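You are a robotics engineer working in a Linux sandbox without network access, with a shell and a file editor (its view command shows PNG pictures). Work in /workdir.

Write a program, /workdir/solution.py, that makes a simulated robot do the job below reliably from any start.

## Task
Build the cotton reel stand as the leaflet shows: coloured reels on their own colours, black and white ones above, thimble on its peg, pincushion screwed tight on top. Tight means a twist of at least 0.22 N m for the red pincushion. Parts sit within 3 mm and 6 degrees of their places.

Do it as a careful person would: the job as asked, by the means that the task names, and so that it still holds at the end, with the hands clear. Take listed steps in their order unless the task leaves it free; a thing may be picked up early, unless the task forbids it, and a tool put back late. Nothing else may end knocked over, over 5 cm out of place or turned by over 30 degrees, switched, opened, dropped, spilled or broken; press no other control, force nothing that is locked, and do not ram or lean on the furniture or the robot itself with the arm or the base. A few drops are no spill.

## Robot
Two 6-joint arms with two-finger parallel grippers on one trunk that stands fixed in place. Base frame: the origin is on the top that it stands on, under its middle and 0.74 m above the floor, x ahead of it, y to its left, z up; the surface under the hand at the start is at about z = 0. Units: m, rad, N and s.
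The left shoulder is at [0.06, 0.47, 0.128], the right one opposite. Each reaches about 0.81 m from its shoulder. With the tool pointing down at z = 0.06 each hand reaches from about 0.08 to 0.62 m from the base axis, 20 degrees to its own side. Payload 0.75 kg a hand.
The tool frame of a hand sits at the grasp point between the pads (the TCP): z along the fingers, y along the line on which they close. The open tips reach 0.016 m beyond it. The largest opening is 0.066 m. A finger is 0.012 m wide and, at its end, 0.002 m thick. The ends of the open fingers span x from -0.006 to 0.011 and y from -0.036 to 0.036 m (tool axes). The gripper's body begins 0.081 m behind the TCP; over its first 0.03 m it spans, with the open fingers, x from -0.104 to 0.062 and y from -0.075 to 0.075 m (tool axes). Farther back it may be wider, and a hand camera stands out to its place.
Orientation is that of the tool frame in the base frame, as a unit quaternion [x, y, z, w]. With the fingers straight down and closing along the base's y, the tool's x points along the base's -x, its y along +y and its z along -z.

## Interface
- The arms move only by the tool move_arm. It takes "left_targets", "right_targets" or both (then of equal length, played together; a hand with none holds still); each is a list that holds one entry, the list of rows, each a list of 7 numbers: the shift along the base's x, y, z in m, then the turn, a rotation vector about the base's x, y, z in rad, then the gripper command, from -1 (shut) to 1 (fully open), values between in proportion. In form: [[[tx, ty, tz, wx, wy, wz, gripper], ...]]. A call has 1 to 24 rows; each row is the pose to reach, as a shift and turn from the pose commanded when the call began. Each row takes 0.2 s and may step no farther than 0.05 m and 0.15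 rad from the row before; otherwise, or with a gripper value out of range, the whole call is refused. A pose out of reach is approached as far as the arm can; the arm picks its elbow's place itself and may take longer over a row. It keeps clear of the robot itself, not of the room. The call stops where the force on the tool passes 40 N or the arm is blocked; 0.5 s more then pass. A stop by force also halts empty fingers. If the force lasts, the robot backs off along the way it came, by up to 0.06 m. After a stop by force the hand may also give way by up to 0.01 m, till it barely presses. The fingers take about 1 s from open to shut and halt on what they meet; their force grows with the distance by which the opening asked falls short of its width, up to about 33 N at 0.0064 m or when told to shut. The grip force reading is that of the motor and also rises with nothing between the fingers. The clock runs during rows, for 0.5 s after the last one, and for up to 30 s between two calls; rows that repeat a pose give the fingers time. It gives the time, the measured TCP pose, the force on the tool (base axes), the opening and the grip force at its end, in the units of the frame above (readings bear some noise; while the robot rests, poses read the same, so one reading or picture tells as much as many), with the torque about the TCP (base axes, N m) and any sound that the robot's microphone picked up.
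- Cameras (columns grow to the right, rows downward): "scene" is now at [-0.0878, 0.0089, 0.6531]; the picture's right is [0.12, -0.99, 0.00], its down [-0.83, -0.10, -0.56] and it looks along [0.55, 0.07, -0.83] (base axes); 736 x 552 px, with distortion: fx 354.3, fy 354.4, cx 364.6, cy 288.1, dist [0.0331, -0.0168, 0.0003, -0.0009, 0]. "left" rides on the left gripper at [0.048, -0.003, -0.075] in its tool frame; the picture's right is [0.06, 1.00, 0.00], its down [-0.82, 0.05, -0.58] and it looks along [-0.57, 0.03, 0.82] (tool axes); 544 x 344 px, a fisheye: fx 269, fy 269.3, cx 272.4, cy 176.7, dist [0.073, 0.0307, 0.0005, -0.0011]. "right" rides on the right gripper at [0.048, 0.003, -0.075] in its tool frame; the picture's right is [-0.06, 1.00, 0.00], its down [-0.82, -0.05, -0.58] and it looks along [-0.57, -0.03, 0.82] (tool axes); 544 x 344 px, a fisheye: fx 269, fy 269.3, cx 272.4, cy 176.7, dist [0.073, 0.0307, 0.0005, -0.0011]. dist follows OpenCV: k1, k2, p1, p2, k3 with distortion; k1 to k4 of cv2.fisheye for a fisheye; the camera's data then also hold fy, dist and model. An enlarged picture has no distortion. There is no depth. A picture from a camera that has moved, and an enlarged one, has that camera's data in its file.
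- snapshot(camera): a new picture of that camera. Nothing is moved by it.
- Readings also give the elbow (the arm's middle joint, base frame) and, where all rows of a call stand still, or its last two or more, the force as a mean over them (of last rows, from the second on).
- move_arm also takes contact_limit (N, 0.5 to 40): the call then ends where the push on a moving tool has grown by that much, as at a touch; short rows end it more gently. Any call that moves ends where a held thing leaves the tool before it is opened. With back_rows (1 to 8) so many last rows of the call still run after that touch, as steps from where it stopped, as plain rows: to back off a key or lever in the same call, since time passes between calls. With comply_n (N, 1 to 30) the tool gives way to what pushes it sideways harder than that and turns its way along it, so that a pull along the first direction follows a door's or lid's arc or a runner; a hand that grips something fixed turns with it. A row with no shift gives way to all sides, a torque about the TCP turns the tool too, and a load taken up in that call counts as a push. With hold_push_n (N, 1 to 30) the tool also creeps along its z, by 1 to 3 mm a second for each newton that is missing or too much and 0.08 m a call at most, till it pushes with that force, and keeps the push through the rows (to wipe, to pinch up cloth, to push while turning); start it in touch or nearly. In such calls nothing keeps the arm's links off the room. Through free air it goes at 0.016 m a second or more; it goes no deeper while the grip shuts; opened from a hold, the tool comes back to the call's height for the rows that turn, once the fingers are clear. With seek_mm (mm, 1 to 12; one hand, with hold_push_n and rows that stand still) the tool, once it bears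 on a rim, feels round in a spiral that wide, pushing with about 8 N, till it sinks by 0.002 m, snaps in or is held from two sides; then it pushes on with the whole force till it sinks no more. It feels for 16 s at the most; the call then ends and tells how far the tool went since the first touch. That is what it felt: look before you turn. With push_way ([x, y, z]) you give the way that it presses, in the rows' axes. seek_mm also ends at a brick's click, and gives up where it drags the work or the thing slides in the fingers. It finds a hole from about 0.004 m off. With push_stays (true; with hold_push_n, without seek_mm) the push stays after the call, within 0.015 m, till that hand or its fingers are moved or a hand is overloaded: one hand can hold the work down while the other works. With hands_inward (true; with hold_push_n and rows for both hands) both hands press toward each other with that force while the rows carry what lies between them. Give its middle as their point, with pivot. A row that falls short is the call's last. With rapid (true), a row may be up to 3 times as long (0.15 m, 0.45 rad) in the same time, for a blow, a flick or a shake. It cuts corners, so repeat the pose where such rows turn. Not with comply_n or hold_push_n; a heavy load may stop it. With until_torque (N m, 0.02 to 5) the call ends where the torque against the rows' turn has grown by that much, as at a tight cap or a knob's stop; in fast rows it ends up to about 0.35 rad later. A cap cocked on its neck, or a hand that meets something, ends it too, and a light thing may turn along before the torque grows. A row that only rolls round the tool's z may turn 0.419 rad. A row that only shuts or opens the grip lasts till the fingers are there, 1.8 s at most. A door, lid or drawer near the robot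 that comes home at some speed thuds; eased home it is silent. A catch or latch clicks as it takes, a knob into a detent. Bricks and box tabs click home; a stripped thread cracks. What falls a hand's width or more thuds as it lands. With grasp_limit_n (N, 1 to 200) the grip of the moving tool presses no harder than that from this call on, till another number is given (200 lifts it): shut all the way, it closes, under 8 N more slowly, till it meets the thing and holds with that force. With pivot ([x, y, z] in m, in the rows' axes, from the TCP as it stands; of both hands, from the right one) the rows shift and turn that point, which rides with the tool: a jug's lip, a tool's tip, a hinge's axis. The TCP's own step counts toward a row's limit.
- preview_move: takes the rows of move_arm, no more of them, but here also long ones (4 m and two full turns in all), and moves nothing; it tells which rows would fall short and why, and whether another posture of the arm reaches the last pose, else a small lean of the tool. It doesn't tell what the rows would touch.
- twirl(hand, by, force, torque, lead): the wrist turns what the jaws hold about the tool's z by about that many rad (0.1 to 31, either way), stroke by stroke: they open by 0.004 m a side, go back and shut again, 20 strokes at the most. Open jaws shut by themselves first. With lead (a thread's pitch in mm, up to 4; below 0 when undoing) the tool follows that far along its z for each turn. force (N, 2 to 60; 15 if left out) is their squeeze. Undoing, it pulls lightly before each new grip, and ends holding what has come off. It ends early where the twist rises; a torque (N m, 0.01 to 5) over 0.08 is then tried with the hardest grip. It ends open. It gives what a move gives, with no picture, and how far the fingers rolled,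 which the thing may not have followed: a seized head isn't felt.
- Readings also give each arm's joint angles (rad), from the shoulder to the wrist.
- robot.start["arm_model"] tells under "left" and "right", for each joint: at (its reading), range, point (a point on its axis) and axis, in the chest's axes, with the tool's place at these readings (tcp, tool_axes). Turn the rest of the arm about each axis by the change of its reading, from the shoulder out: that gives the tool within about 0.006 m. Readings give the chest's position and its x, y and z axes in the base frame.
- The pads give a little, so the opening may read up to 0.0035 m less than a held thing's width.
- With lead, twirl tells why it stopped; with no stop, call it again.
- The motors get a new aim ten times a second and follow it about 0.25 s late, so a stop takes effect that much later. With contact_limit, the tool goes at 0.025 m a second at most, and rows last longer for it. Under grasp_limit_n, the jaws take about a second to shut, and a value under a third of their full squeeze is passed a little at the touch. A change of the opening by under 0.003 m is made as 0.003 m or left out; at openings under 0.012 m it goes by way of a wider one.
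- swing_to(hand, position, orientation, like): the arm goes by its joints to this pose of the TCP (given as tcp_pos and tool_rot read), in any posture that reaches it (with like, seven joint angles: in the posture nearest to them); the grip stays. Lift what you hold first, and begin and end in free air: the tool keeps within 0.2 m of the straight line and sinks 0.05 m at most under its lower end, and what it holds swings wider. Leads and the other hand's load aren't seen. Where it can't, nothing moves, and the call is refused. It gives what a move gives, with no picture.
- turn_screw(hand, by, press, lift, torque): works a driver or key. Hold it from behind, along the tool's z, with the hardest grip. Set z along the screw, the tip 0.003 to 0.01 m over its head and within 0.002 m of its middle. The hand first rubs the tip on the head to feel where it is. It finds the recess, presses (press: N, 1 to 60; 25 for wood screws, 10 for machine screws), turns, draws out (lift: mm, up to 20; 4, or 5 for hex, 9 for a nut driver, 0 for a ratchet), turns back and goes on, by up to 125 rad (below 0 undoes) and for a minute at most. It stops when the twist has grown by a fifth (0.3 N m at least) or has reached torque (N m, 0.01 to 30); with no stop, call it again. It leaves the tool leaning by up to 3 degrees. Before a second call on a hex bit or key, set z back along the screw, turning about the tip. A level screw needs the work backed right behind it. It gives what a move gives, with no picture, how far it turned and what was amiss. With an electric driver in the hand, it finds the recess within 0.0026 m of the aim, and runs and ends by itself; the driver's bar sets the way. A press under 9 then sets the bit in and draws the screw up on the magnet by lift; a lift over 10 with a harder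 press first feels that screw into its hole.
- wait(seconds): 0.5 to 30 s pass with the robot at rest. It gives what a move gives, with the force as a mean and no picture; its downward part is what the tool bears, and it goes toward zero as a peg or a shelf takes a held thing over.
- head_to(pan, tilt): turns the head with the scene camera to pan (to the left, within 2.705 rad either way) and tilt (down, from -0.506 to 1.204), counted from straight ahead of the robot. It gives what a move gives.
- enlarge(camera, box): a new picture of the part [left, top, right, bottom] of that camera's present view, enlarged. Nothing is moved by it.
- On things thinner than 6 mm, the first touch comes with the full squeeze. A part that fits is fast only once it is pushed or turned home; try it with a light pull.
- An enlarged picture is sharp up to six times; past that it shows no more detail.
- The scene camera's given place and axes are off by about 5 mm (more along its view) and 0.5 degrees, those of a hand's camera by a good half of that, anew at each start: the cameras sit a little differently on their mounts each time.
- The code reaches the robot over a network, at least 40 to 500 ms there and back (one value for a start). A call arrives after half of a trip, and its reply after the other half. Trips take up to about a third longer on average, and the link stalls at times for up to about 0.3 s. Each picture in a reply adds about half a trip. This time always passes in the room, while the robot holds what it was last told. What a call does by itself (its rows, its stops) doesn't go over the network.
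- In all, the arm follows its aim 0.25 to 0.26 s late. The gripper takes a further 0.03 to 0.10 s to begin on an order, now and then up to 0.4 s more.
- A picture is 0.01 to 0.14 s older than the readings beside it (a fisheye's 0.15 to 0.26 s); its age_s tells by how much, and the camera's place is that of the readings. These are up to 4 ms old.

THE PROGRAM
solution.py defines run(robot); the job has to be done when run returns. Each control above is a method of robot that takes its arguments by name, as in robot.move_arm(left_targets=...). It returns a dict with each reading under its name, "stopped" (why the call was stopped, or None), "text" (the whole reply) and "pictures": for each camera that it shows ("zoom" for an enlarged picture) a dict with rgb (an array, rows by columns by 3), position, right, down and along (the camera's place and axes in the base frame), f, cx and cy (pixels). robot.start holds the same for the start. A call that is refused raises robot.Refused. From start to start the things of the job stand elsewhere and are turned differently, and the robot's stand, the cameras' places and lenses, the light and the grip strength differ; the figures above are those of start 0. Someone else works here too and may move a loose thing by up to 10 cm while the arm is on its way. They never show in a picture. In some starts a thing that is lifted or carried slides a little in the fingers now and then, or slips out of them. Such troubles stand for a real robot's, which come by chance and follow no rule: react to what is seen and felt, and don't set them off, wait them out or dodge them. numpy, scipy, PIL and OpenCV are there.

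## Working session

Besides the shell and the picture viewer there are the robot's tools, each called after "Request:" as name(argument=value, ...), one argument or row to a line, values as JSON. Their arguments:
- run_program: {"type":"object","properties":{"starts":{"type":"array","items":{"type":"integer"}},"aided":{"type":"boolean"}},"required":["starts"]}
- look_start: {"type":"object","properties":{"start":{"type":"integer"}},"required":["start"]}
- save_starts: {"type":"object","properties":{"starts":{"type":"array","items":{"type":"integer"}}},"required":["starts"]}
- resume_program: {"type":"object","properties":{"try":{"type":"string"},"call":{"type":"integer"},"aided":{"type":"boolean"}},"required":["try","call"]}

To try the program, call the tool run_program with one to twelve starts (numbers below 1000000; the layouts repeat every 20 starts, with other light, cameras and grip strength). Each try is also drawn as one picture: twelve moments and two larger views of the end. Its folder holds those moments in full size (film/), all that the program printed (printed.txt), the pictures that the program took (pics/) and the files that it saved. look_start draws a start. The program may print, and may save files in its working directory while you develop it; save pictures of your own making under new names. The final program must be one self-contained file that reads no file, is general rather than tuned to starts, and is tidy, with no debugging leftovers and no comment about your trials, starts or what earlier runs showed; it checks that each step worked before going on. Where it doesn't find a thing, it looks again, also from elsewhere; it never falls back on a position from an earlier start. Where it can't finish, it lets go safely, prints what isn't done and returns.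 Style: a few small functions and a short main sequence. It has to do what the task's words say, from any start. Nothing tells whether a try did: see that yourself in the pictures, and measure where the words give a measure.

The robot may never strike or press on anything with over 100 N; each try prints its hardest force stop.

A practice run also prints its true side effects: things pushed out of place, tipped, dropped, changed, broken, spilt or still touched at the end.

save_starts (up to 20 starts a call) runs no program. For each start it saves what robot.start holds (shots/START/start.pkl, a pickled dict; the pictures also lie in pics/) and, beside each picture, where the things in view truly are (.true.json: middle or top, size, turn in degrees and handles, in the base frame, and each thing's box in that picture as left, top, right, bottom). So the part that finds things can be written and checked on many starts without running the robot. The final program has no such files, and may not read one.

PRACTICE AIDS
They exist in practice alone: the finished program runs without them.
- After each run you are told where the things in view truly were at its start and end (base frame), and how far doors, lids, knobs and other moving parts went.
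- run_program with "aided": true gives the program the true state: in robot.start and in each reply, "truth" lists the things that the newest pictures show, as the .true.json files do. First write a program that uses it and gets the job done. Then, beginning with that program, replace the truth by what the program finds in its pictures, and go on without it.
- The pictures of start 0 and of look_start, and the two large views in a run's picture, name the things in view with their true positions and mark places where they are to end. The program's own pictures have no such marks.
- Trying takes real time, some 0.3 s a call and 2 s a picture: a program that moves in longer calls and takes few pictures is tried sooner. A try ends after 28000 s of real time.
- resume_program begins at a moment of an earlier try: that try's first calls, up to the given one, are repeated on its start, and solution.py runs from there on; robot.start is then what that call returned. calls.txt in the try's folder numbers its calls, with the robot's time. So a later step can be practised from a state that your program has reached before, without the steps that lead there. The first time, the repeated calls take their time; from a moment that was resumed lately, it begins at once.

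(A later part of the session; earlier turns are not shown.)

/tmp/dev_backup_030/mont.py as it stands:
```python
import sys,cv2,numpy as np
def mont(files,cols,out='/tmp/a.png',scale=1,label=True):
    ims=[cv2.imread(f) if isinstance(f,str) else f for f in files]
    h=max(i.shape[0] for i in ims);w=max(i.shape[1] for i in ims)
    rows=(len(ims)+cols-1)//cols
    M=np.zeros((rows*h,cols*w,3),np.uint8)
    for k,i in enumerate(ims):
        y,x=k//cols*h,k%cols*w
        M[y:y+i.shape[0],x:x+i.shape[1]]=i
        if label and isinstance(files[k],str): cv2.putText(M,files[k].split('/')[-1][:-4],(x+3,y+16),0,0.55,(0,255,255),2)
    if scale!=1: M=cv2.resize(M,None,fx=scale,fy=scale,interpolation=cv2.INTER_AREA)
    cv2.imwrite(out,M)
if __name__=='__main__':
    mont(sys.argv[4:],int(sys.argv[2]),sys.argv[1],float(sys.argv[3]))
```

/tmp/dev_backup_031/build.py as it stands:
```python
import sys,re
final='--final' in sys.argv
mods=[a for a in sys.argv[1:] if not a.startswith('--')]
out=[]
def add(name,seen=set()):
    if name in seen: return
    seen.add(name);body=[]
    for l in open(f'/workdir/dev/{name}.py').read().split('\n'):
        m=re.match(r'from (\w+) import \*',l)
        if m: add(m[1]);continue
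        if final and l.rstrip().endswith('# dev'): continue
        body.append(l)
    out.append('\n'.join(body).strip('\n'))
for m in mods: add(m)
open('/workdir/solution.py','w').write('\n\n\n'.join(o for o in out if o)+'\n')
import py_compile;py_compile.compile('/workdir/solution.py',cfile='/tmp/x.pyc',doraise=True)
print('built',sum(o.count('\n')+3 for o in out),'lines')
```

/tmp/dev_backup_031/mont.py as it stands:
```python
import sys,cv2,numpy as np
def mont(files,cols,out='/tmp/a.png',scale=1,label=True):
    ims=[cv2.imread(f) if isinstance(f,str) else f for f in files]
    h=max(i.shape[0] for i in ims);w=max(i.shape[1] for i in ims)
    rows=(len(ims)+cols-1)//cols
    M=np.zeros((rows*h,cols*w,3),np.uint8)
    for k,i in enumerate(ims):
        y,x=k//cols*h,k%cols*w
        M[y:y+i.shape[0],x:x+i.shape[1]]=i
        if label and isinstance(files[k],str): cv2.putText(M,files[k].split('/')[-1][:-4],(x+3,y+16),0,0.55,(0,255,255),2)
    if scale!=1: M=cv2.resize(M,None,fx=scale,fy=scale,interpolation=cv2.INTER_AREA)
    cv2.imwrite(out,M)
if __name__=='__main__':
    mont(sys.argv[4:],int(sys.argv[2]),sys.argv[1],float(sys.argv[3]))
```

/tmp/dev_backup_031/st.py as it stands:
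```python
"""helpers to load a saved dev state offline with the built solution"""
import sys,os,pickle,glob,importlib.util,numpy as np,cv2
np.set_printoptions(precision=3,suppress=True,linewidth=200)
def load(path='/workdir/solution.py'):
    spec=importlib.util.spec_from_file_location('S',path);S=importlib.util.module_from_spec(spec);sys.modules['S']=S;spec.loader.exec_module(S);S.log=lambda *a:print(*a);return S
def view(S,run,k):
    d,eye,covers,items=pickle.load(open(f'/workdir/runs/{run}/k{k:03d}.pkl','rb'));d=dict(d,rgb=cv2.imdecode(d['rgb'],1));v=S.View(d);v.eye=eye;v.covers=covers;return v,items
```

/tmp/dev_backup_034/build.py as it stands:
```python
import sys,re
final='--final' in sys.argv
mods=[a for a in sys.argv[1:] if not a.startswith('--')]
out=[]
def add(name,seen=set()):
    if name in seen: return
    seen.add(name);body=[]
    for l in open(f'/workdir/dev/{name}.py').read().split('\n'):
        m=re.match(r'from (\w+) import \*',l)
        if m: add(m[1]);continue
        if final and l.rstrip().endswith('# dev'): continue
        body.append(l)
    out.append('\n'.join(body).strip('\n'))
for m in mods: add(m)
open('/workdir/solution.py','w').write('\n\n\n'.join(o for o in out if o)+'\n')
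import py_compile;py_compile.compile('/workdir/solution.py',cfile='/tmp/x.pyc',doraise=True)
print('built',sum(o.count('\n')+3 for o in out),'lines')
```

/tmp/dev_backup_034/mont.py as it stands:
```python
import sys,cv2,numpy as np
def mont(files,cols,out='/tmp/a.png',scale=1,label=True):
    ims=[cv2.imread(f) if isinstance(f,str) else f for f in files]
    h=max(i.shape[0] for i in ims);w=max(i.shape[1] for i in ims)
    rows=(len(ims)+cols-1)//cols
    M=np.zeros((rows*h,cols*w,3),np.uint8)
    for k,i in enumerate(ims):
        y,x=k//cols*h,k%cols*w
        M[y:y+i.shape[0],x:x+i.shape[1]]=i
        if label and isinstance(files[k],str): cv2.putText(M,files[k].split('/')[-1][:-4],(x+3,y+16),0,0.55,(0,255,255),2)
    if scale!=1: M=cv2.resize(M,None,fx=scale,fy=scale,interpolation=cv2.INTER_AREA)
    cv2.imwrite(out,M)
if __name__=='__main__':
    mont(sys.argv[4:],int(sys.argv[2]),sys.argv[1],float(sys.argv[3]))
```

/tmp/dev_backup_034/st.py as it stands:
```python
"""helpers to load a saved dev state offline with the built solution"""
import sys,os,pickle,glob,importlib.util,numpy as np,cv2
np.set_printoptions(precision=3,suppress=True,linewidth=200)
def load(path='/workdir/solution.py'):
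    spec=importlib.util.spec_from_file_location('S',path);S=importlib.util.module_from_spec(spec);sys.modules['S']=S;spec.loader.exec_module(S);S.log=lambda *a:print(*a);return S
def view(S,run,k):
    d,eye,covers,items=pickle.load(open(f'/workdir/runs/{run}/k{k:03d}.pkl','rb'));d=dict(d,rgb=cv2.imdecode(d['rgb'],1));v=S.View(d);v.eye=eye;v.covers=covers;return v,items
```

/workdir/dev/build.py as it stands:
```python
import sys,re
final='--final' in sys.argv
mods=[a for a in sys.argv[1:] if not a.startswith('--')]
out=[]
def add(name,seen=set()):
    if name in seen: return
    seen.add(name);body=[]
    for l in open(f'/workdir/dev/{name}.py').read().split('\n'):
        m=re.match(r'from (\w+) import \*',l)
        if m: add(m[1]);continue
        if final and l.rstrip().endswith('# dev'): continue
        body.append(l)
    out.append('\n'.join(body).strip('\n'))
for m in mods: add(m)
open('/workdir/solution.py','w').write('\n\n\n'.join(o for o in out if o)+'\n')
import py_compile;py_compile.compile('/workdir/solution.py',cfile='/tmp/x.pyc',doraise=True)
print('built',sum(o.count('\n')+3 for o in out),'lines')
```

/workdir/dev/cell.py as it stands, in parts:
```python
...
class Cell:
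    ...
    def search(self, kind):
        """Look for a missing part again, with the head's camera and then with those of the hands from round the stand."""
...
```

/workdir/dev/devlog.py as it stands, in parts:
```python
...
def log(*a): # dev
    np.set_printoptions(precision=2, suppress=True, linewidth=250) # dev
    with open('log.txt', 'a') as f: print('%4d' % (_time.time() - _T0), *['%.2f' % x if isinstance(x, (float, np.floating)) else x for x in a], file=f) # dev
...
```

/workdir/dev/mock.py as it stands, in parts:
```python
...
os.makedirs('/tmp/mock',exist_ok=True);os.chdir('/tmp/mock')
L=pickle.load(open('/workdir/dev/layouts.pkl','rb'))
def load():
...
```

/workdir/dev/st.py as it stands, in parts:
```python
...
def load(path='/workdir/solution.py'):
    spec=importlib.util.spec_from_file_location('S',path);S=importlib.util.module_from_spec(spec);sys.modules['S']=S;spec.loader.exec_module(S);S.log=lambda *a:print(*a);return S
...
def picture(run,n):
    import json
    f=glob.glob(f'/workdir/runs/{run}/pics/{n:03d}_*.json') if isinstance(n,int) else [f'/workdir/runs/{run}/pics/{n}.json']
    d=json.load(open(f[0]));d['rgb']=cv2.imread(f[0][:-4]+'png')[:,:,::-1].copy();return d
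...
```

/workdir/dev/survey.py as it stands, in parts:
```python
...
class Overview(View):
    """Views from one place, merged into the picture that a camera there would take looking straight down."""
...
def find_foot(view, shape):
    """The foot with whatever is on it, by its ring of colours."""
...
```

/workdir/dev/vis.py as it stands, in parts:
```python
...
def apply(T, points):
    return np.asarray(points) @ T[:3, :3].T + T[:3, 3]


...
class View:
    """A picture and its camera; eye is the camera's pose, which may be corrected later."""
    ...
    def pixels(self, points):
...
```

View /tmp/m.png

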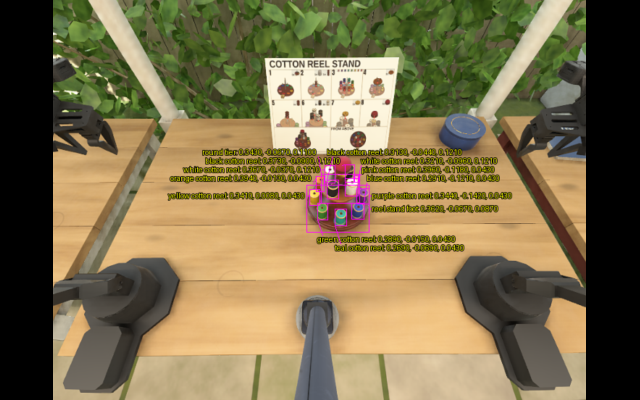

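```bash
cd /workdir; python3 dev/build.py job; cp -r dev /tmp/dev_backup_041
(timeout 560 python3 dev/mock.py 0 7 2>&1 | cut -c1-420 | head -8) & (timeout 560 python3 dev/mock.py 13 1003 2>&1 | cut -c1-420 | head -8); wait
```

```text
built 1808 lines
The stand is built and the pincushion is tight.
0 cpu 35 robot 857 calls 414 thi:l20 lon:r36 yel:l20 gre:l20 gre:r20 tea:r28 blu:l20 pur:l20 pin:l10 red:l20 ora:r20 tie:r10 tie:l20 sho:r28 bla:l20 whi:l20 bla:l20 whi:r20 was:l20 pin:r28 [screw left 15.000000000000018 1.3200000000000003 1.1]
The stand is built and the pincushion is tight.
7 cpu 33 robot 822 calls 376 thi:l20 lon:r28 yel:l20 gre:r20 [ route 28 1] tea:r20 blu:l-36 blu:l20 pur:l20 pin:l20 red:l20 ora:r20 tie:r20 sho:l20 bla:r28 whi:l20 bla:l20 whi:r20 was:l20 pin:r20 [screw left 0.0 2.5300000000000002 2.5300000000000002]
The stand is built and the pincushion is tight.
13 cpu 35 robot 807 calls 375 thi:l20 lon:r36 yel:l20 gre:l20 tea:r20 blu:r28 pur:r28 pin:r20 red:l20 ora:r10 tie:r10 sho:r10 [ route 59 0.9072280286241412] bla:l20 whi:r20 bla:l20 bla:r20 whi:l20 was:l28 pin:r20 [screw right 0.0 2.5300000000000002 2.5300000000000002]
The stand is built and the pincushion is tight.
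1003 cpu 48 robot 850 calls 387 thi:l44 lon:r28 yel:l20 gre:l20 tea:l20 blu:l28 pur:l20 pur:r20 pin:l10 pin:r20 red:l44 ora:r10 tie:r10 sho:r20 bla:l20 whi:r20 bla:r20 whi:l36 was:l36 pin:r20 [screw right 0.0 2.5300000000000002 2.5300000000000002]
```

Request:
run_program(
  starts=[100,101,102,103,104,105,106,107,108,109],
)

```text
start 100: the program ran to its end; ended at 1298 s after 653 calls; force stops 0; side effects: none; picture: runs/042_start100/film.png
truly, at the start (base frame, m): reel stand foot middle [0.391, 0.033, 0.087], turned -102.0 degrees; red cotton reel middle [0.508, 0.268, 0.021], turned 13.0 degrees; orange cotton reel middle [0.145, -0.08, 0.021], turned -51.0 degrees; yellow cotton reel middle [0.291, 0.26, 0.021], turned -156.0 degrees; green cotton reel middle [0.289, 0.413, 0.021], turned -131.0 degrees; teal cotton reel middle [0.358, -0.214, 0.021], turned -87.0 degrees; blue cotton reel middle [0.463, 0.389, 0.021], turned 77.0 degrees; purple cotton reel middle [0.366, 0.406, 0.021], turned -116.0 degrees; pink cotton reel middle [0.202, 0.334, 0.021], turned -28.0 degrees; white cotton reel middle [0.407, -0.233, 0.021], turned -88.0 degrees; black cotton reel middle [0.371, 0.342, 0.021], turned -131.0 degrees; white cotton reel middle [0.149, 0.254, 0.021], turned -8.0 degrees; black cotton reel middle [0.626, 0.316, 0.021], turned 108.0 degrees; silver thimble middle [0.457, 0.258, 0.012], turned 74.0 degrees; long turned pillar middle [0.466, -0.192, 0.034], turned -172.0 degrees; round tier middle [0.159, -0.286, 0.02], turned -8.0 degrees
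truly, at the end (base frame, m): reel stand foot middle [0.39, 0.033, 0.087], turned -102.0 degrees; red cotton reel middle [0.336, 0.045, 0.043], turned -8.0 degrees; orange cotton reel middle [0.347, -0.011, 0.043], turned -64.0 degrees; yellow cotton reel middle [0.392, -0.044, 0.043], turned -120.0 degrees; green cotton reel middle [0.449, -0.034, 0.043], turned 157.0 degrees; teal cotton reel middle [0.481, 0.015, 0.043], turned -65.0 degrees; blue cotton reel middle [0.471, 0.069, 0.043], turned 20.0 degrees; purple cotton reel middle [0.424, 0.102, 0.043], turned -149.0 degrees; pink cotton reel middle [0.368, 0.091, 0.043], turned 5.0 degrees; white cotton reel middle [0.378, 0.009, 0.121], turned -70.0 degrees; black cotton reel middle [0.43, -0.001, 0.121], turned -166.0 degrees; white cotton reel middle [0.441, 0.051, 0.121], turned -51.0 degrees; black cotton reel middle [0.388, 0.061, 0.121], turned 64.0 degrees; silver thimble middle [0.291, 0.054, 0.034], turned 48.0 degrees; long turned pillar middle [0.409, 0.029, 0.056], turned -156.0 degrees; round tier middle [0.409, 0.029, 0.11], turned 79.0 degrees
Setback: the yellow reel is not where it was.
The stand is built and the pincushion is tight.

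start 101: the program ran to its end; ended at 892 s after 546 calls; force stops 0; side effects: none; picture: runs/042_start101/film.png
truly, at the start (base frame, m): reel stand foot middle [0.311, -0.041, 0.087], turned -87.0 degrees; red cotton reel middle [0.086, 0.125, 0.021], turned -49.0 degrees; orange cotton reel middle [0.383, -0.37, 0.021], turned 165.0 degrees; yellow cotton reel middle [0.14, -0.024, 0.021], turned -56.0 degrees; green cotton reel middle [0.116, 0.2, 0.021], turned -12.0 degrees; teal cotton reel middle [0.433, -0.218, 0.021], turned -78.0 degrees; blue cotton reel middle [0.479, -0.099, 0.021], turned -42.0 degrees; purple cotton reel middle [0.328, 0.262, 0.021], turned 74.0 degrees; pink cotton reel middle [0.334, 0.156, 0.021], turned 26.0 degrees; white cotton reel middle [0.395, -0.282, 0.021], turned 136.0 degrees; black cotton reel middle [0.148, 0.053, 0.021], turned -64.0 degrees; white cotton reel middle [0.188, 0.28, 0.021], turned 18.0 degrees; black cotton reel middle [0.442, 0.228, 0.021], turned -167.0 degrees; silver thimble middle [0.194, 0.233, 0.012], turned 12.0 degrees; long turned pillar middle [0.477, 0.056, 0.034], turned -179.0 degrees; round tier middle [0.2, -0.32, 0.02], turned 22.0 degrees
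truly, at the end (base frame, m): reel stand foot middle [0.313, -0.042, 0.087], turned -88.0 degrees; red cotton reel middle [0.258, -0.044, 0.043], turned -78.0 degrees; orange cotton reel middle [0.281, -0.095, 0.043], turned -136.0 degrees; yellow cotton reel middle [0.334, -0.116, 0.043], turned -85.0 degrees; green cotton reel middle [0.386, -0.093, 0.043], turned -56.0 degrees; teal cotton reel middle [0.407, -0.039, 0.043], turned -1.0 degrees; blue cotton reel middle [0.383, 0.012, 0.043], turned -10.0 degrees; purple cotton reel middle [0.329, 0.033, 0.043], turned 48.0 degrees; pink cotton reel middle [0.278, 0.01, 0.043], turned -2.0 degrees; white cotton reel middle [0.308, -0.069, 0.121], turned 155.0 degrees; black cotton reel middle [0.361, -0.067, 0.121], turned -16.0 degrees; white cotton reel middle [0.358, -0.013, 0.121], turned -28.0 degrees; black cotton reel middle [0.306, -0.017, 0.121], turned 163.0 degrees; silver thimble middle [0.213, -0.046, 0.034], turned -1.0 degrees; long turned pillar middle [0.333, -0.041, 0.056], turned 168.0 degrees; round tier middle [0.333, -0.041, 0.11], turned 93.0 degrees
The stand is built and the pincushion is tight.

start 102: the program ran to its end; ended at 925 s after 572 calls; force stops 0; side effects: none; picture: runs/042_start102/film.png
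truly, at the start (base frame, m): reel stand foot middle [0.346, 0.005, 0.087], turned 7.0 degrees; red cotton reel middle [0.592, 0.328, 0.021], turned 7.0 degrees; orange cotton reel middle [0.127, -0.17, 0.021], turned 154.0 degrees; yellow cotton reel middle [0.49, 0.13, 0.021], turned -1.0 degrees; green cotton reel middle [0.252, 0.347, 0.021], turned -109.0 degrees; teal cotton reel middle [0.464, -0.298, 0.021], turned -110.0 degrees; blue cotton reel middle [0.199, 0.118, 0.021], turned 24.0 degrees; purple cotton reel middle [0.43, 0.311, 0.021], turned 84.0 degrees; pink cotton reel middle [0.186, 0.219, 0.021], turned -171.0 degrees; black cotton reel middle [0.373, 0.304, 0.021], turned -128.0 degrees; white cotton reel middle [0.417, 0.207, 0.021], turned -114.0 degrees; black cotton reel middle [0.496, -0.041, 0.021], turned -166.0 degrees; silver thimble middle [0.303, 0.266, 0.012], turned -94.0 degrees; long turned pillar middle [0.584, -0.36, 0.034], turned -15.0 degrees; round tier middle [0.319, -0.415, 0.02], turned -7.0 degrees; short turned pillar middle [0.17, 0.015, 0.02], turned -150.0 degrees
truly, at the end (base frame, m): reel stand foot middle [0.346, 0.006, 0.087], turned 6.0 degrees; red cotton reel middle [0.351, -0.048, 0.043], turned -32.0 degrees; orange cotton reel middle [0.401, -0.022, 0.043], turned 136.0 degrees; yellow cotton reel middle [0.418, 0.033, 0.043], turned -62.0 degrees; green cotton reel middle [0.39, 0.083, 0.043], turned -129.0 degrees; teal cotton reel middle [0.335, 0.098, 0.043], turned -103.0 degrees; blue cotton reel middle [0.286, 0.072, 0.043], turned -15.0 degrees; purple cotton reel middle [0.27, 0.017, 0.043], turned 39.0 degrees; pink cotton reel middle [0.297, -0.032, 0.043], turned -133.0 degrees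; white cotton reel middle [0.372, -0.001, 0.121], turned 157.0 degrees; black cotton reel middle [0.37, 0.052, 0.121], turned 155.0 degrees; white cotton reel middle [0.317, 0.052, 0.121], turned -141.0 degrees; black cotton reel middle [0.317, -0.002, 0.121], turned -174.0 degrees; silver thimble middle [0.357, -0.095, 0.034], turned -102.0 degrees; long turned pillar middle [0.344, 0.026, 0.056], turned 30.0 degrees; round tier middle [0.344, 0.025, 0.11], turned 91.0 degrees
Setback: the yellow reel is not where it was.
The stand is built and the pincushion is tight.

start 103: the program ran to its end; ended at 964 s after 584 calls; force stops 0; side effects: none; picture: runs/042_start103/film.png
truly, at the start (base frame, m): reel stand foot middle [0.306, 0.0, 0.087], turned -90.0 degrees; red cotton reel middle [0.281, 0.175, 0.021], turned -171.0 degrees; orange cotton reel middle [0.364, -0.142, 0.021], turned -3.0 degrees; yellow cotton reel middle [0.422, 0.318, 0.021], turned 108.0 degrees; green cotton reel middle [0.312, 0.374, 0.021], turned -179.0 degrees; teal cotton reel middle [0.462, -0.118, 0.021], turned -52.0 degrees; blue cotton reel middle [0.131, -0.072, 0.021], turned 144.0 degrees; purple cotton reel middle [0.237, 0.403, 0.021], turned 77.0 degrees; pink cotton reel middle [0.107, 0.165, 0.021], turned -46.0 degrees; white cotton reel middle [0.478, 0.104, 0.021], turned -116.0 degrees; black cotton reel middle [0.196, 0.131, 0.021], turned 95.0 degrees; white cotton reel middle [0.107, 0.223, 0.021], turned -172.0 degrees; black cotton reel middle [0.111, 0.328, 0.021], turned 24.0 degrees; silver thimble middle [0.383, 0.164, 0.012], turned 108.0 degrees; long turned pillar middle [0.466, -0.316, 0.034], turned 87.0 degrees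; round tier middle [0.182, -0.312, 0.02], turned -94.0 degrees
truly, at the end (base frame, m): reel stand foot middle [0.306, 0.0, 0.087], turned -90.0 degrees; red cotton reel middle [0.251, 0.001, 0.043], turned 176.0 degrees; orange cotton reel middle [0.273, -0.053, 0.043], turned 27.0 degrees; yellow cotton reel middle [0.325, -0.075, 0.043], turned 140.0 degrees; green cotton reel middle [0.379, -0.053, 0.043], turned -134.0 degrees; teal cotton reel middle [0.4, -0.001, 0.043], turned 6.0 degrees; blue cotton reel middle [0.378, 0.052, 0.043], turned 173.0 degrees; purple cotton reel middle [0.325, 0.074, 0.043], turned 62.0 degrees; pink cotton reel middle [0.274, 0.053, 0.043], turned -45.0 degrees; white cotton reel middle [0.355, 0.024, 0.121], turned 179.0 degrees; black cotton reel middle [0.35, -0.03, 0.121], turned 134.0 degrees; white cotton reel middle [0.298, -0.023, 0.121], turned 161.0 degrees; black cotton reel middle [0.303, 0.028, 0.121], turned -114.0 degrees; silver thimble middle [0.206, 0.0, 0.034], turned 79.0 degrees; long turned pillar middle [0.326, 0.0, 0.056], turned 117.0 degrees; round tier middle [0.326, 0.0, 0.11], turned -95.0 degrees
The stand is built and the pincushion is tight.

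start 104: the program ran to its end; ended at 1002 s after 609 calls; force stops 0; side effects: none; picture: runs/042_start104/film.png
truly, at the start (base frame, m): reel stand foot middle [0.368, -0.047, 0.087], turned -90.0 degrees; red cotton reel middle [0.408, 0.15, 0.021], turned -19.0 degrees; orange cotton reel middle [0.41, -0.31, 0.021], turned 127.0 degrees; yellow cotton reel middle [0.178, -0.207, 0.021], turned -26.0 degrees; green cotton reel middle [0.324, 0.261, 0.021], turned -42.0 degrees; teal cotton reel middle [0.522, -0.113, 0.021], turned -10.0 degrees; blue cotton reel middle [0.102, 0.178, 0.021], turned -111.0 degrees; purple cotton reel middle [0.096, 0.07, 0.021], turned 169.0 degrees; pink cotton reel middle [0.525, 0.28, 0.021], turned 96.0 degrees; white cotton reel middle [0.418, -0.233, 0.021], turned -22.0 degrees; black cotton reel middle [0.184, 0.241, 0.021], turned 0.0 degrees; white cotton reel middle [0.265, 0.325, 0.021], turned 57.0 degrees; black cotton reel middle [0.387, 0.237, 0.021], turned -149.0 degrees; silver thimble middle [0.102, -0.005, 0.012], turned 172.0 degrees; long turned pillar middle [0.474, -0.329, 0.034], turned 154.0 degrees; round tier middle [0.278, -0.436, 0.02], turned -51.0 degrees
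truly, at the end (base frame, m): reel stand foot middle [0.367, -0.048, 0.087], turned -92.0 degrees; red cotton reel middle [0.312, -0.046, 0.043], turned 17.0 degrees; orange cotton reel middle [0.333, -0.099, 0.043], turned 177.0 degrees; yellow cotton reel middle [0.384, -0.122, 0.043], turned -39.0 degrees; green cotton reel middle [0.436, -0.104, 0.043], turned -89.0 degrees; teal cotton reel middle [0.46, -0.053, 0.043], turned 48.0 degrees; blue cotton reel middle [0.441, 0.002, 0.043], turned -84.0 degrees; purple cotton reel middle [0.389, 0.026, 0.043], turned -153.0 degrees; pink cotton reel middle [0.336, 0.006, 0.043], turned 50.0 degrees; white cotton reel middle [0.362, -0.075, 0.121], turned -4.0 degrees; black cotton reel middle [0.414, -0.075, 0.121], turned 48.0 degrees; white cotton reel middle [0.412, -0.022, 0.121], turned 19.0 degrees; black cotton reel middle [0.359, -0.023, 0.121], turned -168.0 degrees; silver thimble middle [0.267, -0.044, 0.034], turned 68.0 degrees; long turned pillar middle [0.387, -0.049, 0.056], turned -158.0 degrees; round tier middle [0.387, -0.049, 0.11], turned 2.0 degrees
Setback: the purple reel was not gripped.
The stand is built and the pincushion is tight.

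start 105: the program ran to its end; ended at 1092 s after 612 calls; force stops 0; side effects: none; picture: runs/042_start105/film.png
truly, at the start (base frame, m): reel stand foot middle [0.355, 0.05, 0.087], turned -90.0 degrees; red cotton reel middle [0.511, 0.086, 0.021], turned 16.0 degrees; orange cotton reel middle [0.142, -0.124, 0.021], turned 170.0 degrees; yellow cotton reel middle [0.293, 0.429, 0.021], turned -39.0 degrees; green cotton reel middle [0.387, 0.195, 0.021], turned 128.0 degrees; teal cotton reel middle [0.41, -0.125, 0.021], turned 54.0 degrees; blue cotton reel middle [0.576, 0.395, 0.021], turned 144.0 degrees; purple cotton reel middle [0.442, 0.365, 0.021], turned 87.0 degrees; pink cotton reel middle [0.284, 0.223, 0.021], turned -69.0 degrees; white cotton reel middle [0.375, -0.35, 0.021], turned -176.0 degrees; black cotton reel middle [0.367, 0.292, 0.021], turned 132.0 degrees; white cotton reel middle [0.48, 0.224, 0.021], turned -113.0 degrees; black cotton reel middle [0.217, 0.351, 0.021], turned -68.0 degrees; silver thimble middle [0.504, 0.279, 0.012], turned -66.0 degrees; long turned pillar middle [0.094, 0.025, 0.034], turned 25.0 degrees; round tier middle [0.25, -0.251, 0.02], turned 168.0 degrees
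truly, at the end (base frame, m): reel stand foot middle [0.353, 0.05, 0.087], turned -92.0 degrees; red cotton reel middle [0.299, 0.053, 0.043], turned -6.0 degrees; orange cotton reel middle [0.319, -0.002, 0.043], turned 169.0 degrees; yellow cotton reel middle [0.37, -0.025, 0.043], turned -93.0 degrees; green cotton reel middle [0.423, -0.005, 0.043], turned 105.0 degrees; teal cotton reel middle [0.447, 0.045, 0.043], turned 13.0 degrees; blue cotton reel middle [0.427, 0.1, 0.043], turned 96.0 degrees; purple cotton reel middle [0.375, 0.124, 0.043], turned 60.0 degrees; pink cotton reel middle [0.322, 0.103, 0.043], turned -113.0 degrees; white cotton reel middle [0.347, 0.025, 0.121], turned -135.0 degrees; black cotton reel middle [0.398, 0.023, 0.121], turned 116.0 degrees; white cotton reel middle [0.401, 0.074, 0.121], turned 163.0 degrees; black cotton reel middle [0.348, 0.077, 0.121], turned -84.0 degrees; silver thimble middle [0.254, 0.054, 0.034], turned -100.0 degrees; long turned pillar middle [0.373, 0.049, 0.056], turned -15.0 degrees; round tier middle [0.373, 0.05, 0.11], turned 177.0 degrees
The stand is built and the pincushion is tight.

start 106: the program ran to its end; ended at 1209 s after 654 calls; force stops 0; side effects: none; picture: runs/042_start106/film.png
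truly, at the start (base frame, m): reel stand foot middle [0.333, -0.024, 0.087], turned -82.0 degrees; red cotton reel middle [0.471, 0.383, 0.021], turned 108.0 degrees; orange cotton reel middle [0.1, 0.033, 0.021], turned 42.0 degrees; yellow cotton reel middle [0.062, 0.324, 0.021], turned -141.0 degrees; green cotton reel middle [0.319, 0.163, 0.021], turned 145.0 degrees; teal cotton reel middle [0.284, -0.223, 0.021], turned 22.0 degrees; blue cotton reel middle [0.115, 0.094, 0.021], turned -151.0 degrees; purple cotton reel middle [0.22, 0.268, 0.021], turned 22.0 degrees; pink cotton reel middle [0.152, 0.208, 0.021], turned -121.0 degrees; white cotton reel middle [0.365, -0.455, 0.021], turned 134.0 degrees; black cotton reel middle [0.468, 0.24, 0.021], turned 104.0 degrees; white cotton reel middle [0.282, 0.253, 0.021], turned -90.0 degrees; black cotton reel middle [0.366, 0.316, 0.021], turned -109.0 degrees; silver thimble middle [0.281, 0.307, 0.012], turned -18.0 degrees; long turned pillar middle [0.11, -0.117, 0.034], turned 166.0 degrees; round tier middle [0.093, -0.283, 0.02], turned -103.0 degrees
truly, at the end (base frame, m): reel stand foot middle [0.333, -0.027, 0.087], turned -84.0 degrees; red cotton reel middle [0.279, -0.033, 0.043], turned 54.0 degrees; orange cotton reel middle [0.306, -0.082, 0.043], turned 110.0 degrees; yellow cotton reel middle [0.36, -0.099, 0.043], turned -148.0 degrees; green cotton reel middle [0.411, -0.07, 0.043], turned 124.0 degrees; teal cotton reel middle [0.426, -0.017, 0.043], turned 88.0 degrees; blue cotton reel middle [0.398, 0.034, 0.043], turned -126.0 degrees; purple cotton reel middle [0.344, 0.049, 0.043], turned 17.0 degrees; pink cotton reel middle [0.295, 0.021, 0.043], turned -107.0 degrees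; white cotton reel middle [0.331, -0.055, 0.121], turned -169.0 degrees; black cotton reel middle [0.384, -0.046, 0.121], turned 84.0 degrees; white cotton reel middle [0.374, 0.006, 0.121], turned -130.0 degrees; black cotton reel middle [0.322, -0.003, 0.121], turned -123.0 degrees; silver thimble middle [0.233, -0.039, 0.034], turned -56.0 degrees; long turned pillar middle [0.353, -0.024, 0.056], turned -164.0 degrees; round tier middle [0.353, -0.024, 0.11], turned -80.0 degrees
Setback: the right arm was stopped: stopped in row 7 (right hand): the held thing left the tool; the commanded pose is now the measured one.
Setback: the pincushion did not stay.
The stand is built and the pincushion is tight.

start 107: the program ran to its end; ended at 1012 s after 567 calls; force stops 0; side effects: none; picture: runs/042_start107/film.png
truly, at the start (base frame, m): reel stand foot middle [0.273, 0.05, 0.087], turned -92.0 degrees; red cotton reel middle [0.221, 0.248, 0.021], turned -158.0 degrees; orange cotton reel middle [0.482, -0.337, 0.021], turned -90.0 degrees; yellow cotton reel middle [0.348, 0.316, 0.021], turned 137.0 degrees; green cotton reel middle [0.068, 0.136, 0.021], turned -49.0 degrees; teal cotton reel middle [0.466, -0.027, 0.021], turned 98.0 degrees; blue cotton reel middle [0.199, 0.434, 0.021], turned 49.0 degrees; purple cotton reel middle [0.45, 0.182, 0.021], turned -2.0 degrees; pink cotton reel middle [0.409, 0.338, 0.021], turned 17.0 degrees; white cotton reel middle [0.29, -0.156, 0.021], turned 69.0 degrees; black cotton reel middle [0.268, 0.44, 0.021], turned 115.0 degrees; white cotton reel middle [0.289, 0.256, 0.021], turned -96.0 degrees; black cotton reel middle [0.069, 0.203, 0.021], turned -162.0 degrees; silver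 thimble middle [0.48, 0.349, 0.012], turned 100.0 degrees; long turned pillar middle [0.361, -0.274, 0.034], turned -102.0 degrees; round tier middle [0.242, -0.362, 0.02], turned 112.0 degrees
truly, at the end (base frame, m): reel stand foot middle [0.273, 0.05, 0.087], turned -92.0 degrees; red cotton reel middle [0.218, 0.052, 0.043], turned -178.0 degrees; orange cotton reel middle [0.238, -0.002, 0.043], turned -32.0 degrees; yellow cotton reel middle [0.289, -0.025, 0.043], turned -179.0 degrees; green cotton reel middle [0.343, -0.003, 0.043], turned -95.0 degrees; teal cotton reel middle [0.367, 0.047, 0.043], turned 156.0 degrees; blue cotton reel middle [0.346, 0.101, 0.043], turned -28.0 degrees; purple cotton reel middle [0.294, 0.123, 0.043], turned -18.0 degrees; pink cotton reel middle [0.241, 0.104, 0.043], turned -43.0 degrees; white cotton reel middle [0.265, 0.025, 0.121], turned 40.0 degrees; black cotton reel middle [0.268, 0.078, 0.121], turned 66.0 degrees; white cotton reel middle [0.321, 0.074, 0.121], turned -161.0 degrees; black cotton reel middle [0.316, 0.021, 0.121], turned -150.0 degrees; silver thimble middle [0.173, 0.053, 0.034], turned 38.0 degrees; round tier middle [0.292, 0.05, 0.11], turned 175.0 degrees; short turned pillar middle [0.292, 0.049, 0.134], turned 162.0 degrees
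The stand is built and the pincushion is tight.

start 108: the program ran to its end; ended at 998 s after 583 calls; force stops 0; side effects: none; picture: runs/042_start108/film.png
truly, at the start (base frame, m): reel stand foot middle [0.307, -0.082, 0.087], turned -91.0 degrees; red cotton reel middle [0.27, 0.239, 0.021], turned 101.0 degrees; orange cotton reel middle [0.302, -0.278, 0.021], turned -106.0 degrees; yellow cotton reel middle [0.093, 0.157, 0.021], turned 141.0 degrees; green cotton reel middle [0.02, 0.272, 0.021], turned 15.0 degrees; teal cotton reel middle [0.395, -0.239, 0.021], turned 23.0 degrees; blue cotton reel middle [0.095, 0.262, 0.021], turned -65.0 degrees; purple cotton reel middle [0.165, 0.258, 0.021], turned 23.0 degrees; pink cotton reel middle [0.352, 0.066, 0.021], turned -73.0 degrees; white cotton reel middle [0.194, -0.229, 0.021], turned 83.0 degrees; black cotton reel middle [0.09, 0.019, 0.021], turned 17.0 degrees; white cotton reel middle [0.144, 0.333, 0.021], turned 12.0 degrees; black cotton reel middle [0.187, 0.078, 0.021], turned -119.0 degrees; silver thimble middle [0.38, 0.146, 0.012], turned 136.0 degrees; long turned pillar middle [0.065, -0.223, 0.034], turned -133.0 degrees; round tier middle [0.251, -0.418, 0.02], turned 99.0 degrees
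truly, at the end (base frame, m): reel stand foot middle [0.307, -0.083, 0.087], turned -92.0 degrees; red cotton reel middle [0.252, -0.081, 0.043], turned 68.0 degrees; orange cotton reel middle [0.274, -0.134, 0.043], turned -77.0 degrees; yellow cotton reel middle [0.324, -0.157, 0.043], turned 95.0 degrees; green cotton reel middle [0.377, -0.137, 0.043], turned 34.0 degrees; teal cotton reel middle [0.4, -0.086, 0.043], turned 98.0 degrees; blue cotton reel middle [0.38, -0.033, 0.043], turned -53.0 degrees; purple cotton reel middle [0.328, -0.008, 0.043], turned 21.0 degrees; pink cotton reel middle [0.275, -0.03, 0.043], turned -88.0 degrees; white cotton reel middle [0.353, -0.058, 0.121], turned 86.0 degrees; black cotton reel middle [0.302, -0.056, 0.121], turned 106.0 degrees; white cotton reel middle [0.299, -0.109, 0.121], turned 143.0 degrees; black cotton reel middle [0.351, -0.109, 0.121], turned -69.0 degrees; silver thimble middle [0.206, -0.08, 0.034], turned 105.0 degrees; long turned pillar middle [0.326, -0.083, 0.056], turned -161.0 degrees; round tier middle [0.327, -0.083, 0.11], turned 178.0 degrees
The stand is built and the pincushion is tight.

start 109: the program ran to its end; ended at 953 s after 586 calls; force stops 0; side effects: none; picture: runs/042_start109/film.png
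truly, at the start (base frame, m): reel stand foot middle [0.314, -0.092, 0.087], turned -91.0 degrees; red cotton reel middle [0.242, 0.162, 0.021], turned 40.0 degrees; orange cotton reel middle [0.335, -0.268, 0.021], turned -152.0 degrees; yellow cotton reel middle [0.09, -0.135, 0.021], turned -2.0 degrees; green cotton reel middle [0.469, -0.005, 0.021], turned 158.0 degrees; teal cotton reel middle [0.244, -0.289, 0.021], turned -66.0 degrees; blue cotton reel middle [0.454, 0.218, 0.021], turned 161.0 degrees; purple cotton reel middle [0.224, 0.221, 0.021], turned -139.0 degrees; pink cotton reel middle [0.12, -0.062, 0.021], turned -125.0 degrees; white cotton reel middle [0.44, -0.356, 0.021], turned -85.0 degrees; black cotton reel middle [0.331, 0.108, 0.021], turned 162.0 degrees; white cotton reel middle [0.298, 0.258, 0.021], turned 107.0 degrees; black cotton reel middle [0.499, 0.135, 0.021], turned 91.0 degrees; silver thimble middle [0.467, -0.251, 0.012], turned -56.0 degrees; long turned pillar middle [0.472, -0.124, 0.034], turned -48.0 degrees; round tier middle [0.251, -0.41, 0.02], turned 154.0 degrees
truly, at the end (base frame, m): reel stand foot middle [0.314, -0.092, 0.087], turned -91.0 degrees; red cotton reel middle [0.26, -0.091, 0.043], turned 28.0 degrees; orange cotton reel middle [0.28, -0.145, 0.043], turned -107.0 degrees; yellow cotton reel middle [0.332, -0.167, 0.043], turned -49.0 degrees; green cotton reel middle [0.385, -0.146, 0.043], turned 168.0 degrees; teal cotton reel middle [0.407, -0.094, 0.043], turned -6.0 degrees; blue cotton reel middle [0.387, -0.042, 0.043], turned 127.0 degrees; purple cotton reel middle [0.334, -0.018, 0.043], turned -136.0 degrees; pink cotton reel middle [0.282, -0.039, 0.043], turned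 -111.0 degrees; white cotton reel middle [0.361, -0.068, 0.121], turned -40.0 degrees; black cotton reel middle [0.36, -0.12, 0.121], turned -132.0 degrees; white cotton reel middle [0.307, -0.118, 0.121], turned 43.0 degrees; black cotton reel middle [0.308, -0.065, 0.121], turned 83.0 degrees; silver thimble middle [0.213, -0.092, 0.034], turned -11.0 degrees; long turned pillar middle [0.334, -0.093, 0.056], turned -34.0 degrees; round tier middle [0.334, -0.093, 0.11], turned -91.0 degrees
Setback: the right arm fell short.
The stand is built and the pincushion is tight.
```

```bash
cd /workdir; for i in 100 101 102 103 104 105 106 107 108 109; do f=runs/042_start$i/log.txt; echo "$i $(grep ' height' $f | awk '{printf "%s ",$3}') | $(grep creep $f | tail -1 | cut -c1-70) | $(grep -c TROUBLE $f)"; done; ls runs/042_start100/pics | tail -30 | tr '\n' ' '; ls runs/042_start100/film | tr '\n' ' '
cat > dev/ends.py <<'E'
"""montage of the stand in each try's last head-camera tiles: python3 dev/ends.py RUN"""
import sys,glob,json;sys.path.insert(0,'/workdir/dev')
from st import *
from mont import mont
S=load();ims=[]
for run in sorted(glob.glob('/workdir/runs/%s_start*'%sys.argv[1])):
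    name=os.path.basename(run)
    fs=sorted(glob.glob(run+'/pics/*zoom*.json'),key=lambda f:int(os.path.basename(f).split('_')[0]))[-12:]
    v=S.Overview([S.View(picture(name,os.path.basename(f)[:-5])) for f in fs])
    T=S.find_foot(v,S.FOOT)[0];c=v.pixels(S.apply(T,[0,0,.09]))
    im=cv2.getRectSubPix(np.ascontiguousarray(v.data['rgb'][:,:,::-1]),(380,440),tuple(map(float,c)));cv2.putText(im,name,(3,16),0,.55,(255,0,0),2);ims.append(im)
mont(ims,5,'/tmp/m.png',.9)
E
python3 dev/ends.py 042 2>&1 | tail -3
```

```text
100 166.43 165.98 165.62 165.27 164.76 164.76 164.27 164.20 163.52 163.22 163.21 162.64 162.44  | 1764   creep 0.39 0.38 [ -0.3   1.2   0.2  -0.7  -0.3 -20.3] w 46.20 | 1
101 167.05 165.49 165.13 164.63 163.83 163.49  | 1237   creep 0.08 0.39 [-0.   0.   0.1 -0.2  0.1 -1.9] w 46.90 | 0
102 166.46 165.79 165.37 164.64 164.25 163.28 162.76  | 1354   creep 0.25 0.41 [ -0.6   0.2   0.3   0.2  -0.  -11.8] w 45.70 | 1
103 166.68 166.75 165.79 166.25 165.27 164.67 164.09 163.95 163.66 162.96 163.49  | 1423   creep 0.32 0.41 [ -0.7   0.5  -0.2  -0.1   0.1 -16.2] w 45.60 | 0
104 166.32 166.27 165.61 165.03 164.56 164.10 163.48 163.06  | 1412   creep 0.22 0.41 [-1.2  0.   0.2 -0.  -0.  -9.7] w 46.80 | 1
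105 167.37 166.64 165.96 165.25 164.84 164.18 163.70 163.08 163.11  | 1535   creep 0.32 0.42 [ -0.   -0.2  -0.   -0.3  -0.2 -15.5] w 46.00 | 0
106 166.29 166.04 165.47 165.02 164.72 164.18 163.81 163.47 162.97 162.88  | 1687   creep 0.08 0.41 [-0.1 -0.4 -0.2  0.2 -0.2 -1.7] w 46.00 | 2
107 166.41 165.83 164.93 164.92 163.45 162.40  | 1367   creep 0.18 0.40 [-0.2 -0.   0.  -0.   0.  -7.8] w 46.20 | 0
108 166.40 165.65 165.10 164.91 164.01 162.96  | 1344   creep 0.11 0.45 [ 0.   0.   0.   0.  -0.  -3.5] w 46.20 | 0
109 165.78 165.02 164.47 163.53 162.88 162.52 162.13 162.34  | 1370   creep 0.18 0.42 [-0.4  0.4 -0.1  0.2  0.3 -7.5] w 45.60 | 1
663_left.json 663_left.png 670_left.json 670_left.png 678_left.json 678_left.png 699_zoom.json 699_zoom.png 700_zoom.json 700_zoom.png 701_zoom.json 701_zoom.png 702_zoom.json 702_zoom.png 703_zoom.json 703_zoom.png 704_zoom.json 704_zoom.png 705_zoom.json 705_zoom.png 706_zoom.json 706_zoom.png 707_zoom.json 707_zoom.png 708_zoom.json 708_zoom.png 709_zoom.json 709_zoom.png 710_zoom.json 710_zoom.png 00_0s.png 01_41s.png 02_89s.png 03_147s.png 04_204s.png 05_309s.png 06_429s.png 07_594s.png 08_776s.png 09_959s.png 10_1124s.png 11_1298s.png 
```

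View /tmp/m.png

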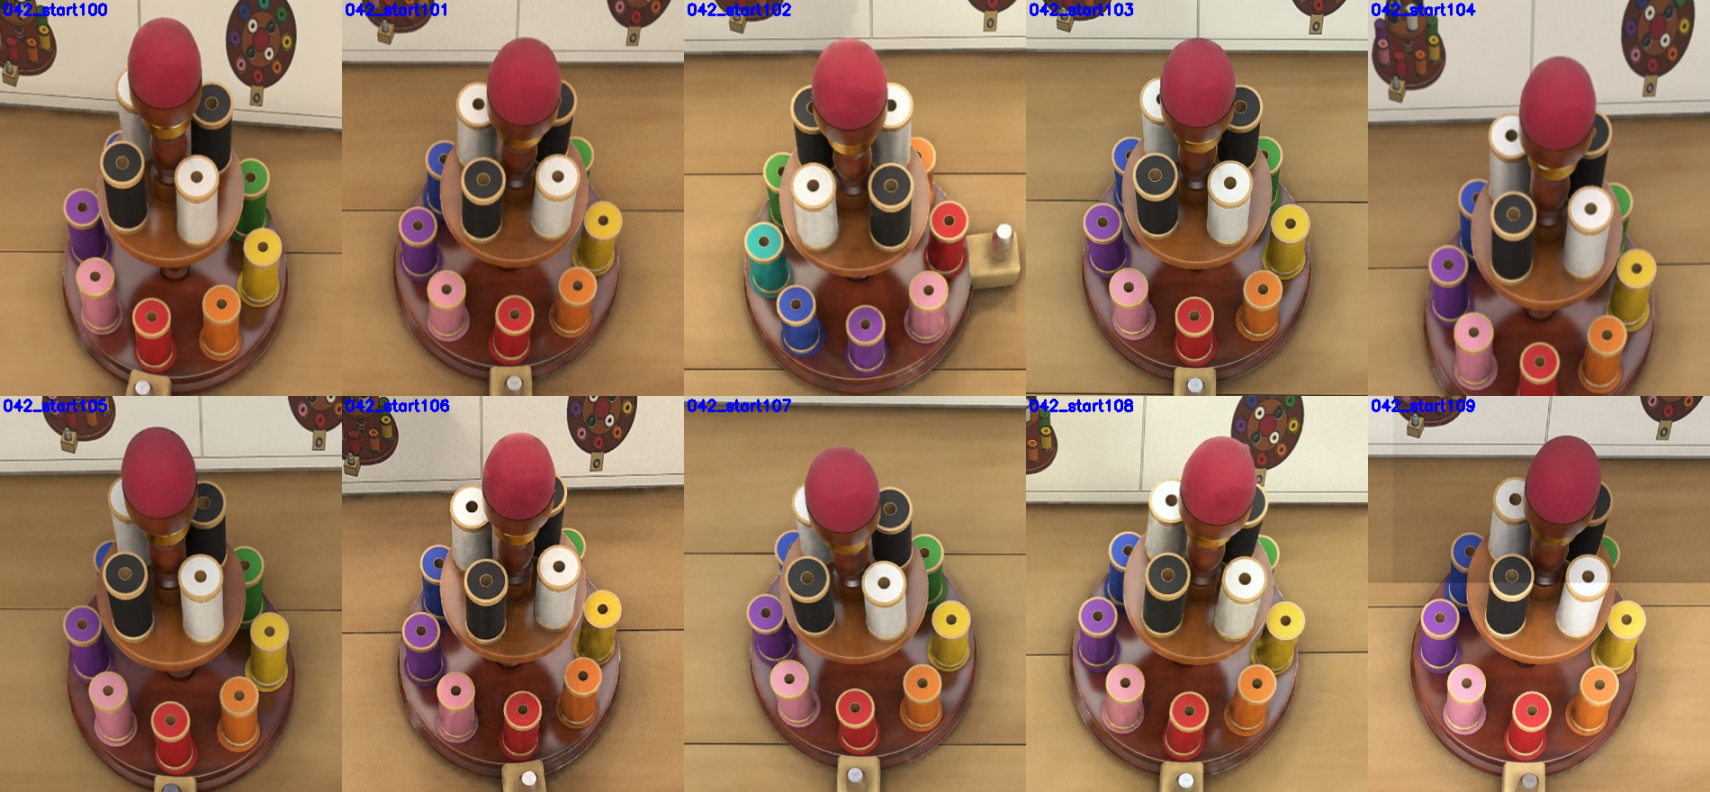

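```bash
cd /workdir; python3 - <<'E'
import re,glob
for run in sorted(glob.glob('runs/042_start*'))+sorted(glob.glob('runs/034_start*')):
    L=open(run+'/log.txt').read().split('\n');step=None;out={}
    for l in L:
        m=re.search(r'== step (\d+)',l)
        if m: step=int(m[1])%100;continue
        m=re.search(r'^ *\d+ +(seat|check|stand|over) ([\d.]+ )?\[(.*?)\]',l)
        if m and step in (10,12,13,14,15) and (step==10 and m[1]!='stand' or m[1]=='stand' and step>10):
            out.setdefault(step,[]).append(m[1][:2]+m[3].split()[-1])
    print(run[5:],*[' '.join(v)+' |' for k,v in out.items()])
E
grep -n "== step 10" -A22 runs/042_start102/log.txt | cut -c1-150 | head -30; ls runs/042_start102 | grep -v '^k\|state' | tr '\n' ' '
```

```text
042_start100 ov0.1 ch-0.4 ov0.4 se0.3 ch-0.1 | st-1.1 | st-0.3 | st2.1 | st0.6 |
042_start101 ov-0.6 se-0.2 ch-0.5 | st-0.2 | st-1. | st1.6 | st1.1 |
042_start102 ov0. se0.4 ch0.9 | st0.4 | st0.6 | st-1.8 | st0.1 |
042_start103 ov0.2 se-0.2 ch1.7 | st1.5 | st0.3 | st-1.9 | st-2.6 |
042_start104 ov-0. se-0.4 ch-0.4 | st-0.8 st1.9 st1.7 | st0.9 | st1.8 | st0.7 |
042_start105 ov-0.3 ch-0.6 ov-0. ov-0.3 se0.1 ch0.7 | st0.9 | st-0.5 | st1. | st-0.8 |
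042_start106 ov0.1 se0.3 ch3.7 | st3.7 | st0.5 | st1.1 | st-0.7 |
042_start107 ov-0.1 se-0.2 ch0.1 | st-0.3 | st-2.1 | st0.1 | st-0.4 |
042_start108 ov-0.1 se-0.1 ch-0.4 | st-0.4 | st-0.2 | st-0.3 | st-0.1 |
042_start109 ov-0. se0. ch0.1 | st0.4 | st1.9 | st-1.4 | st-1.1 |
034_start80 ov-0. ch0.3 ov-0.2 se-0.2 ch-0.1 | st-0.5 | st0.7 | st-0.2 | st1.7 |
034_start81 ov0.2 se-0.1 ch-1.6 | st-0.6 | st0.3 | st0.7 | st0.2 |
034_start82 ov0.1 se0.2 ch-1.4 | st-0.4 | st-0.6 | st0.7 | st0.2 |
034_start83 ov-0.1 ov0.2 se-0.1 ch2.5 | st1.5 st2.7 st1.1 st0.5 st0.3 st0.6 st0.4 st0.9 st0.6 st0.6 | st1.8 | st2.7 | st1.3 |
034_start84 ov0.2 se0.1 ch-0.6 | st-0.9 | st-1.5 | st0.1 | st-0. |
034_start85 ov-0.6 ch-0.6 ov0.2 se-0.1 ch0.3 | st0.5 | st-0.3 | st0.4 | st-0.6 |
034_start86 ov0.2 se0.5 ch0.1 | st-0. | st1.6 | st3.1 | st1.4 |
034_start87 ov0.2 se-0.4 ch-0.2 | st-0.4 | st-1.2 | st-0.8 | st-1.2 |
034_start88 ov0.2 se-0.1 ch0. | st0.1 | st0.4 | st1. | st-0.8 |
034_start89 ov0.4 se-0. ch1.1 | st0.2 | st-0.1 | st-0. | st-3.2 |
62: 174 == step 102 call 113
63- 187 survey foot [0.72, 0.72] [-0.1  0.   0.  -0.  -0.  -0. ]
64- 194   on seat? 0.05 2.67
65- 194 found yel 0.45 gre 0.61 tea 0.60 blu 0.59 pur 0.58 pin 0.44 red 0.57 ora 0.62 tie 0.57 sho 0.61 bla 0.55 whi 0.57 bla 0.62 whi 0.53 was 0.56 p
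66- 194 survey 16 missing [] k027
67- 194 == step 2 call 127
68- 194 pick yellow reel left 20
69- 199    miss [ -3.8  -0.7 -10.8   1.1   1.3  -0.1]
70- 200 sight yellow reel left 0.58 [ 0.7 -0.6 -1.6 -0.  -0.1 -0. ] k028
71- 204   at [-0.1  0.7 -2.  -0.   0.5  0.5] width 29.20 27.20
72- 213  watch 0.70 [ 0.  0. -0. -0.  0.  0.] k029
73- 217   load 0.66 0.66 [-0.   0.2  0.3  0.   0.1 -0. ] w 29.20 
74- 217   stand 0.59 [ 0.1  0.3 -0.4 -0.  -0.   0.1] k030
75- 221   over [-0.5 -0.4 -0.2  0.1  0.2  0.1]
76- 223   down [ 0.7 -1.7  2.2 -0.3  0.2 -0.2] [0.  0.4 1.5]
77- 225   down [ 0.5 -1.2  2.5 -0.1 -0.3 -0.1] [ 0.1 -0.6  1.4]
78- 227   load 0.67 0.67 [-0.1  0.2  0.1 -0.  -0.   0. ] w 29.20 
79- 227   seat [ 0.2 -1.8 -0.9 -0.3 -0.3 -0.3]
80- 230   check 0.63 [ 0.2 -1.7 -1.8 -0.2  0.  -0. ] open 56.00 k031
81- 231 == step 3 call 151
82- 232 pick green reel left 20
83- 235 sight green reel left 0.69 [ 0.5 -1.2 -1.2 -0.  -0.1 -0. ] k032
84- 238   at [ 0.1  0.5 -1.1  0.2  0.  -0.1] width 29.90 27.10
--
175: 448 == step 10 call 306
176- 448 pick tier right 20
177- 452 sight tier right 0.58 [-2.2  0.3  0.4 -0.  -0.1 -0.1] k060
178- 455   at [-0.2 -0.6 -0.5 -0.1 -0.1 -0.3] width 25.90 27.20
179- 461    miss [-2.3  2.4 -8.5 -0.9  0.3 -0.2]
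180- 464  watch 0.59 [-0.  -0.1 -0.  -0.  -0.  -0.1] k061
calls.txt film film.png first.pkl log.txt pics printed.txt solution.py 
```

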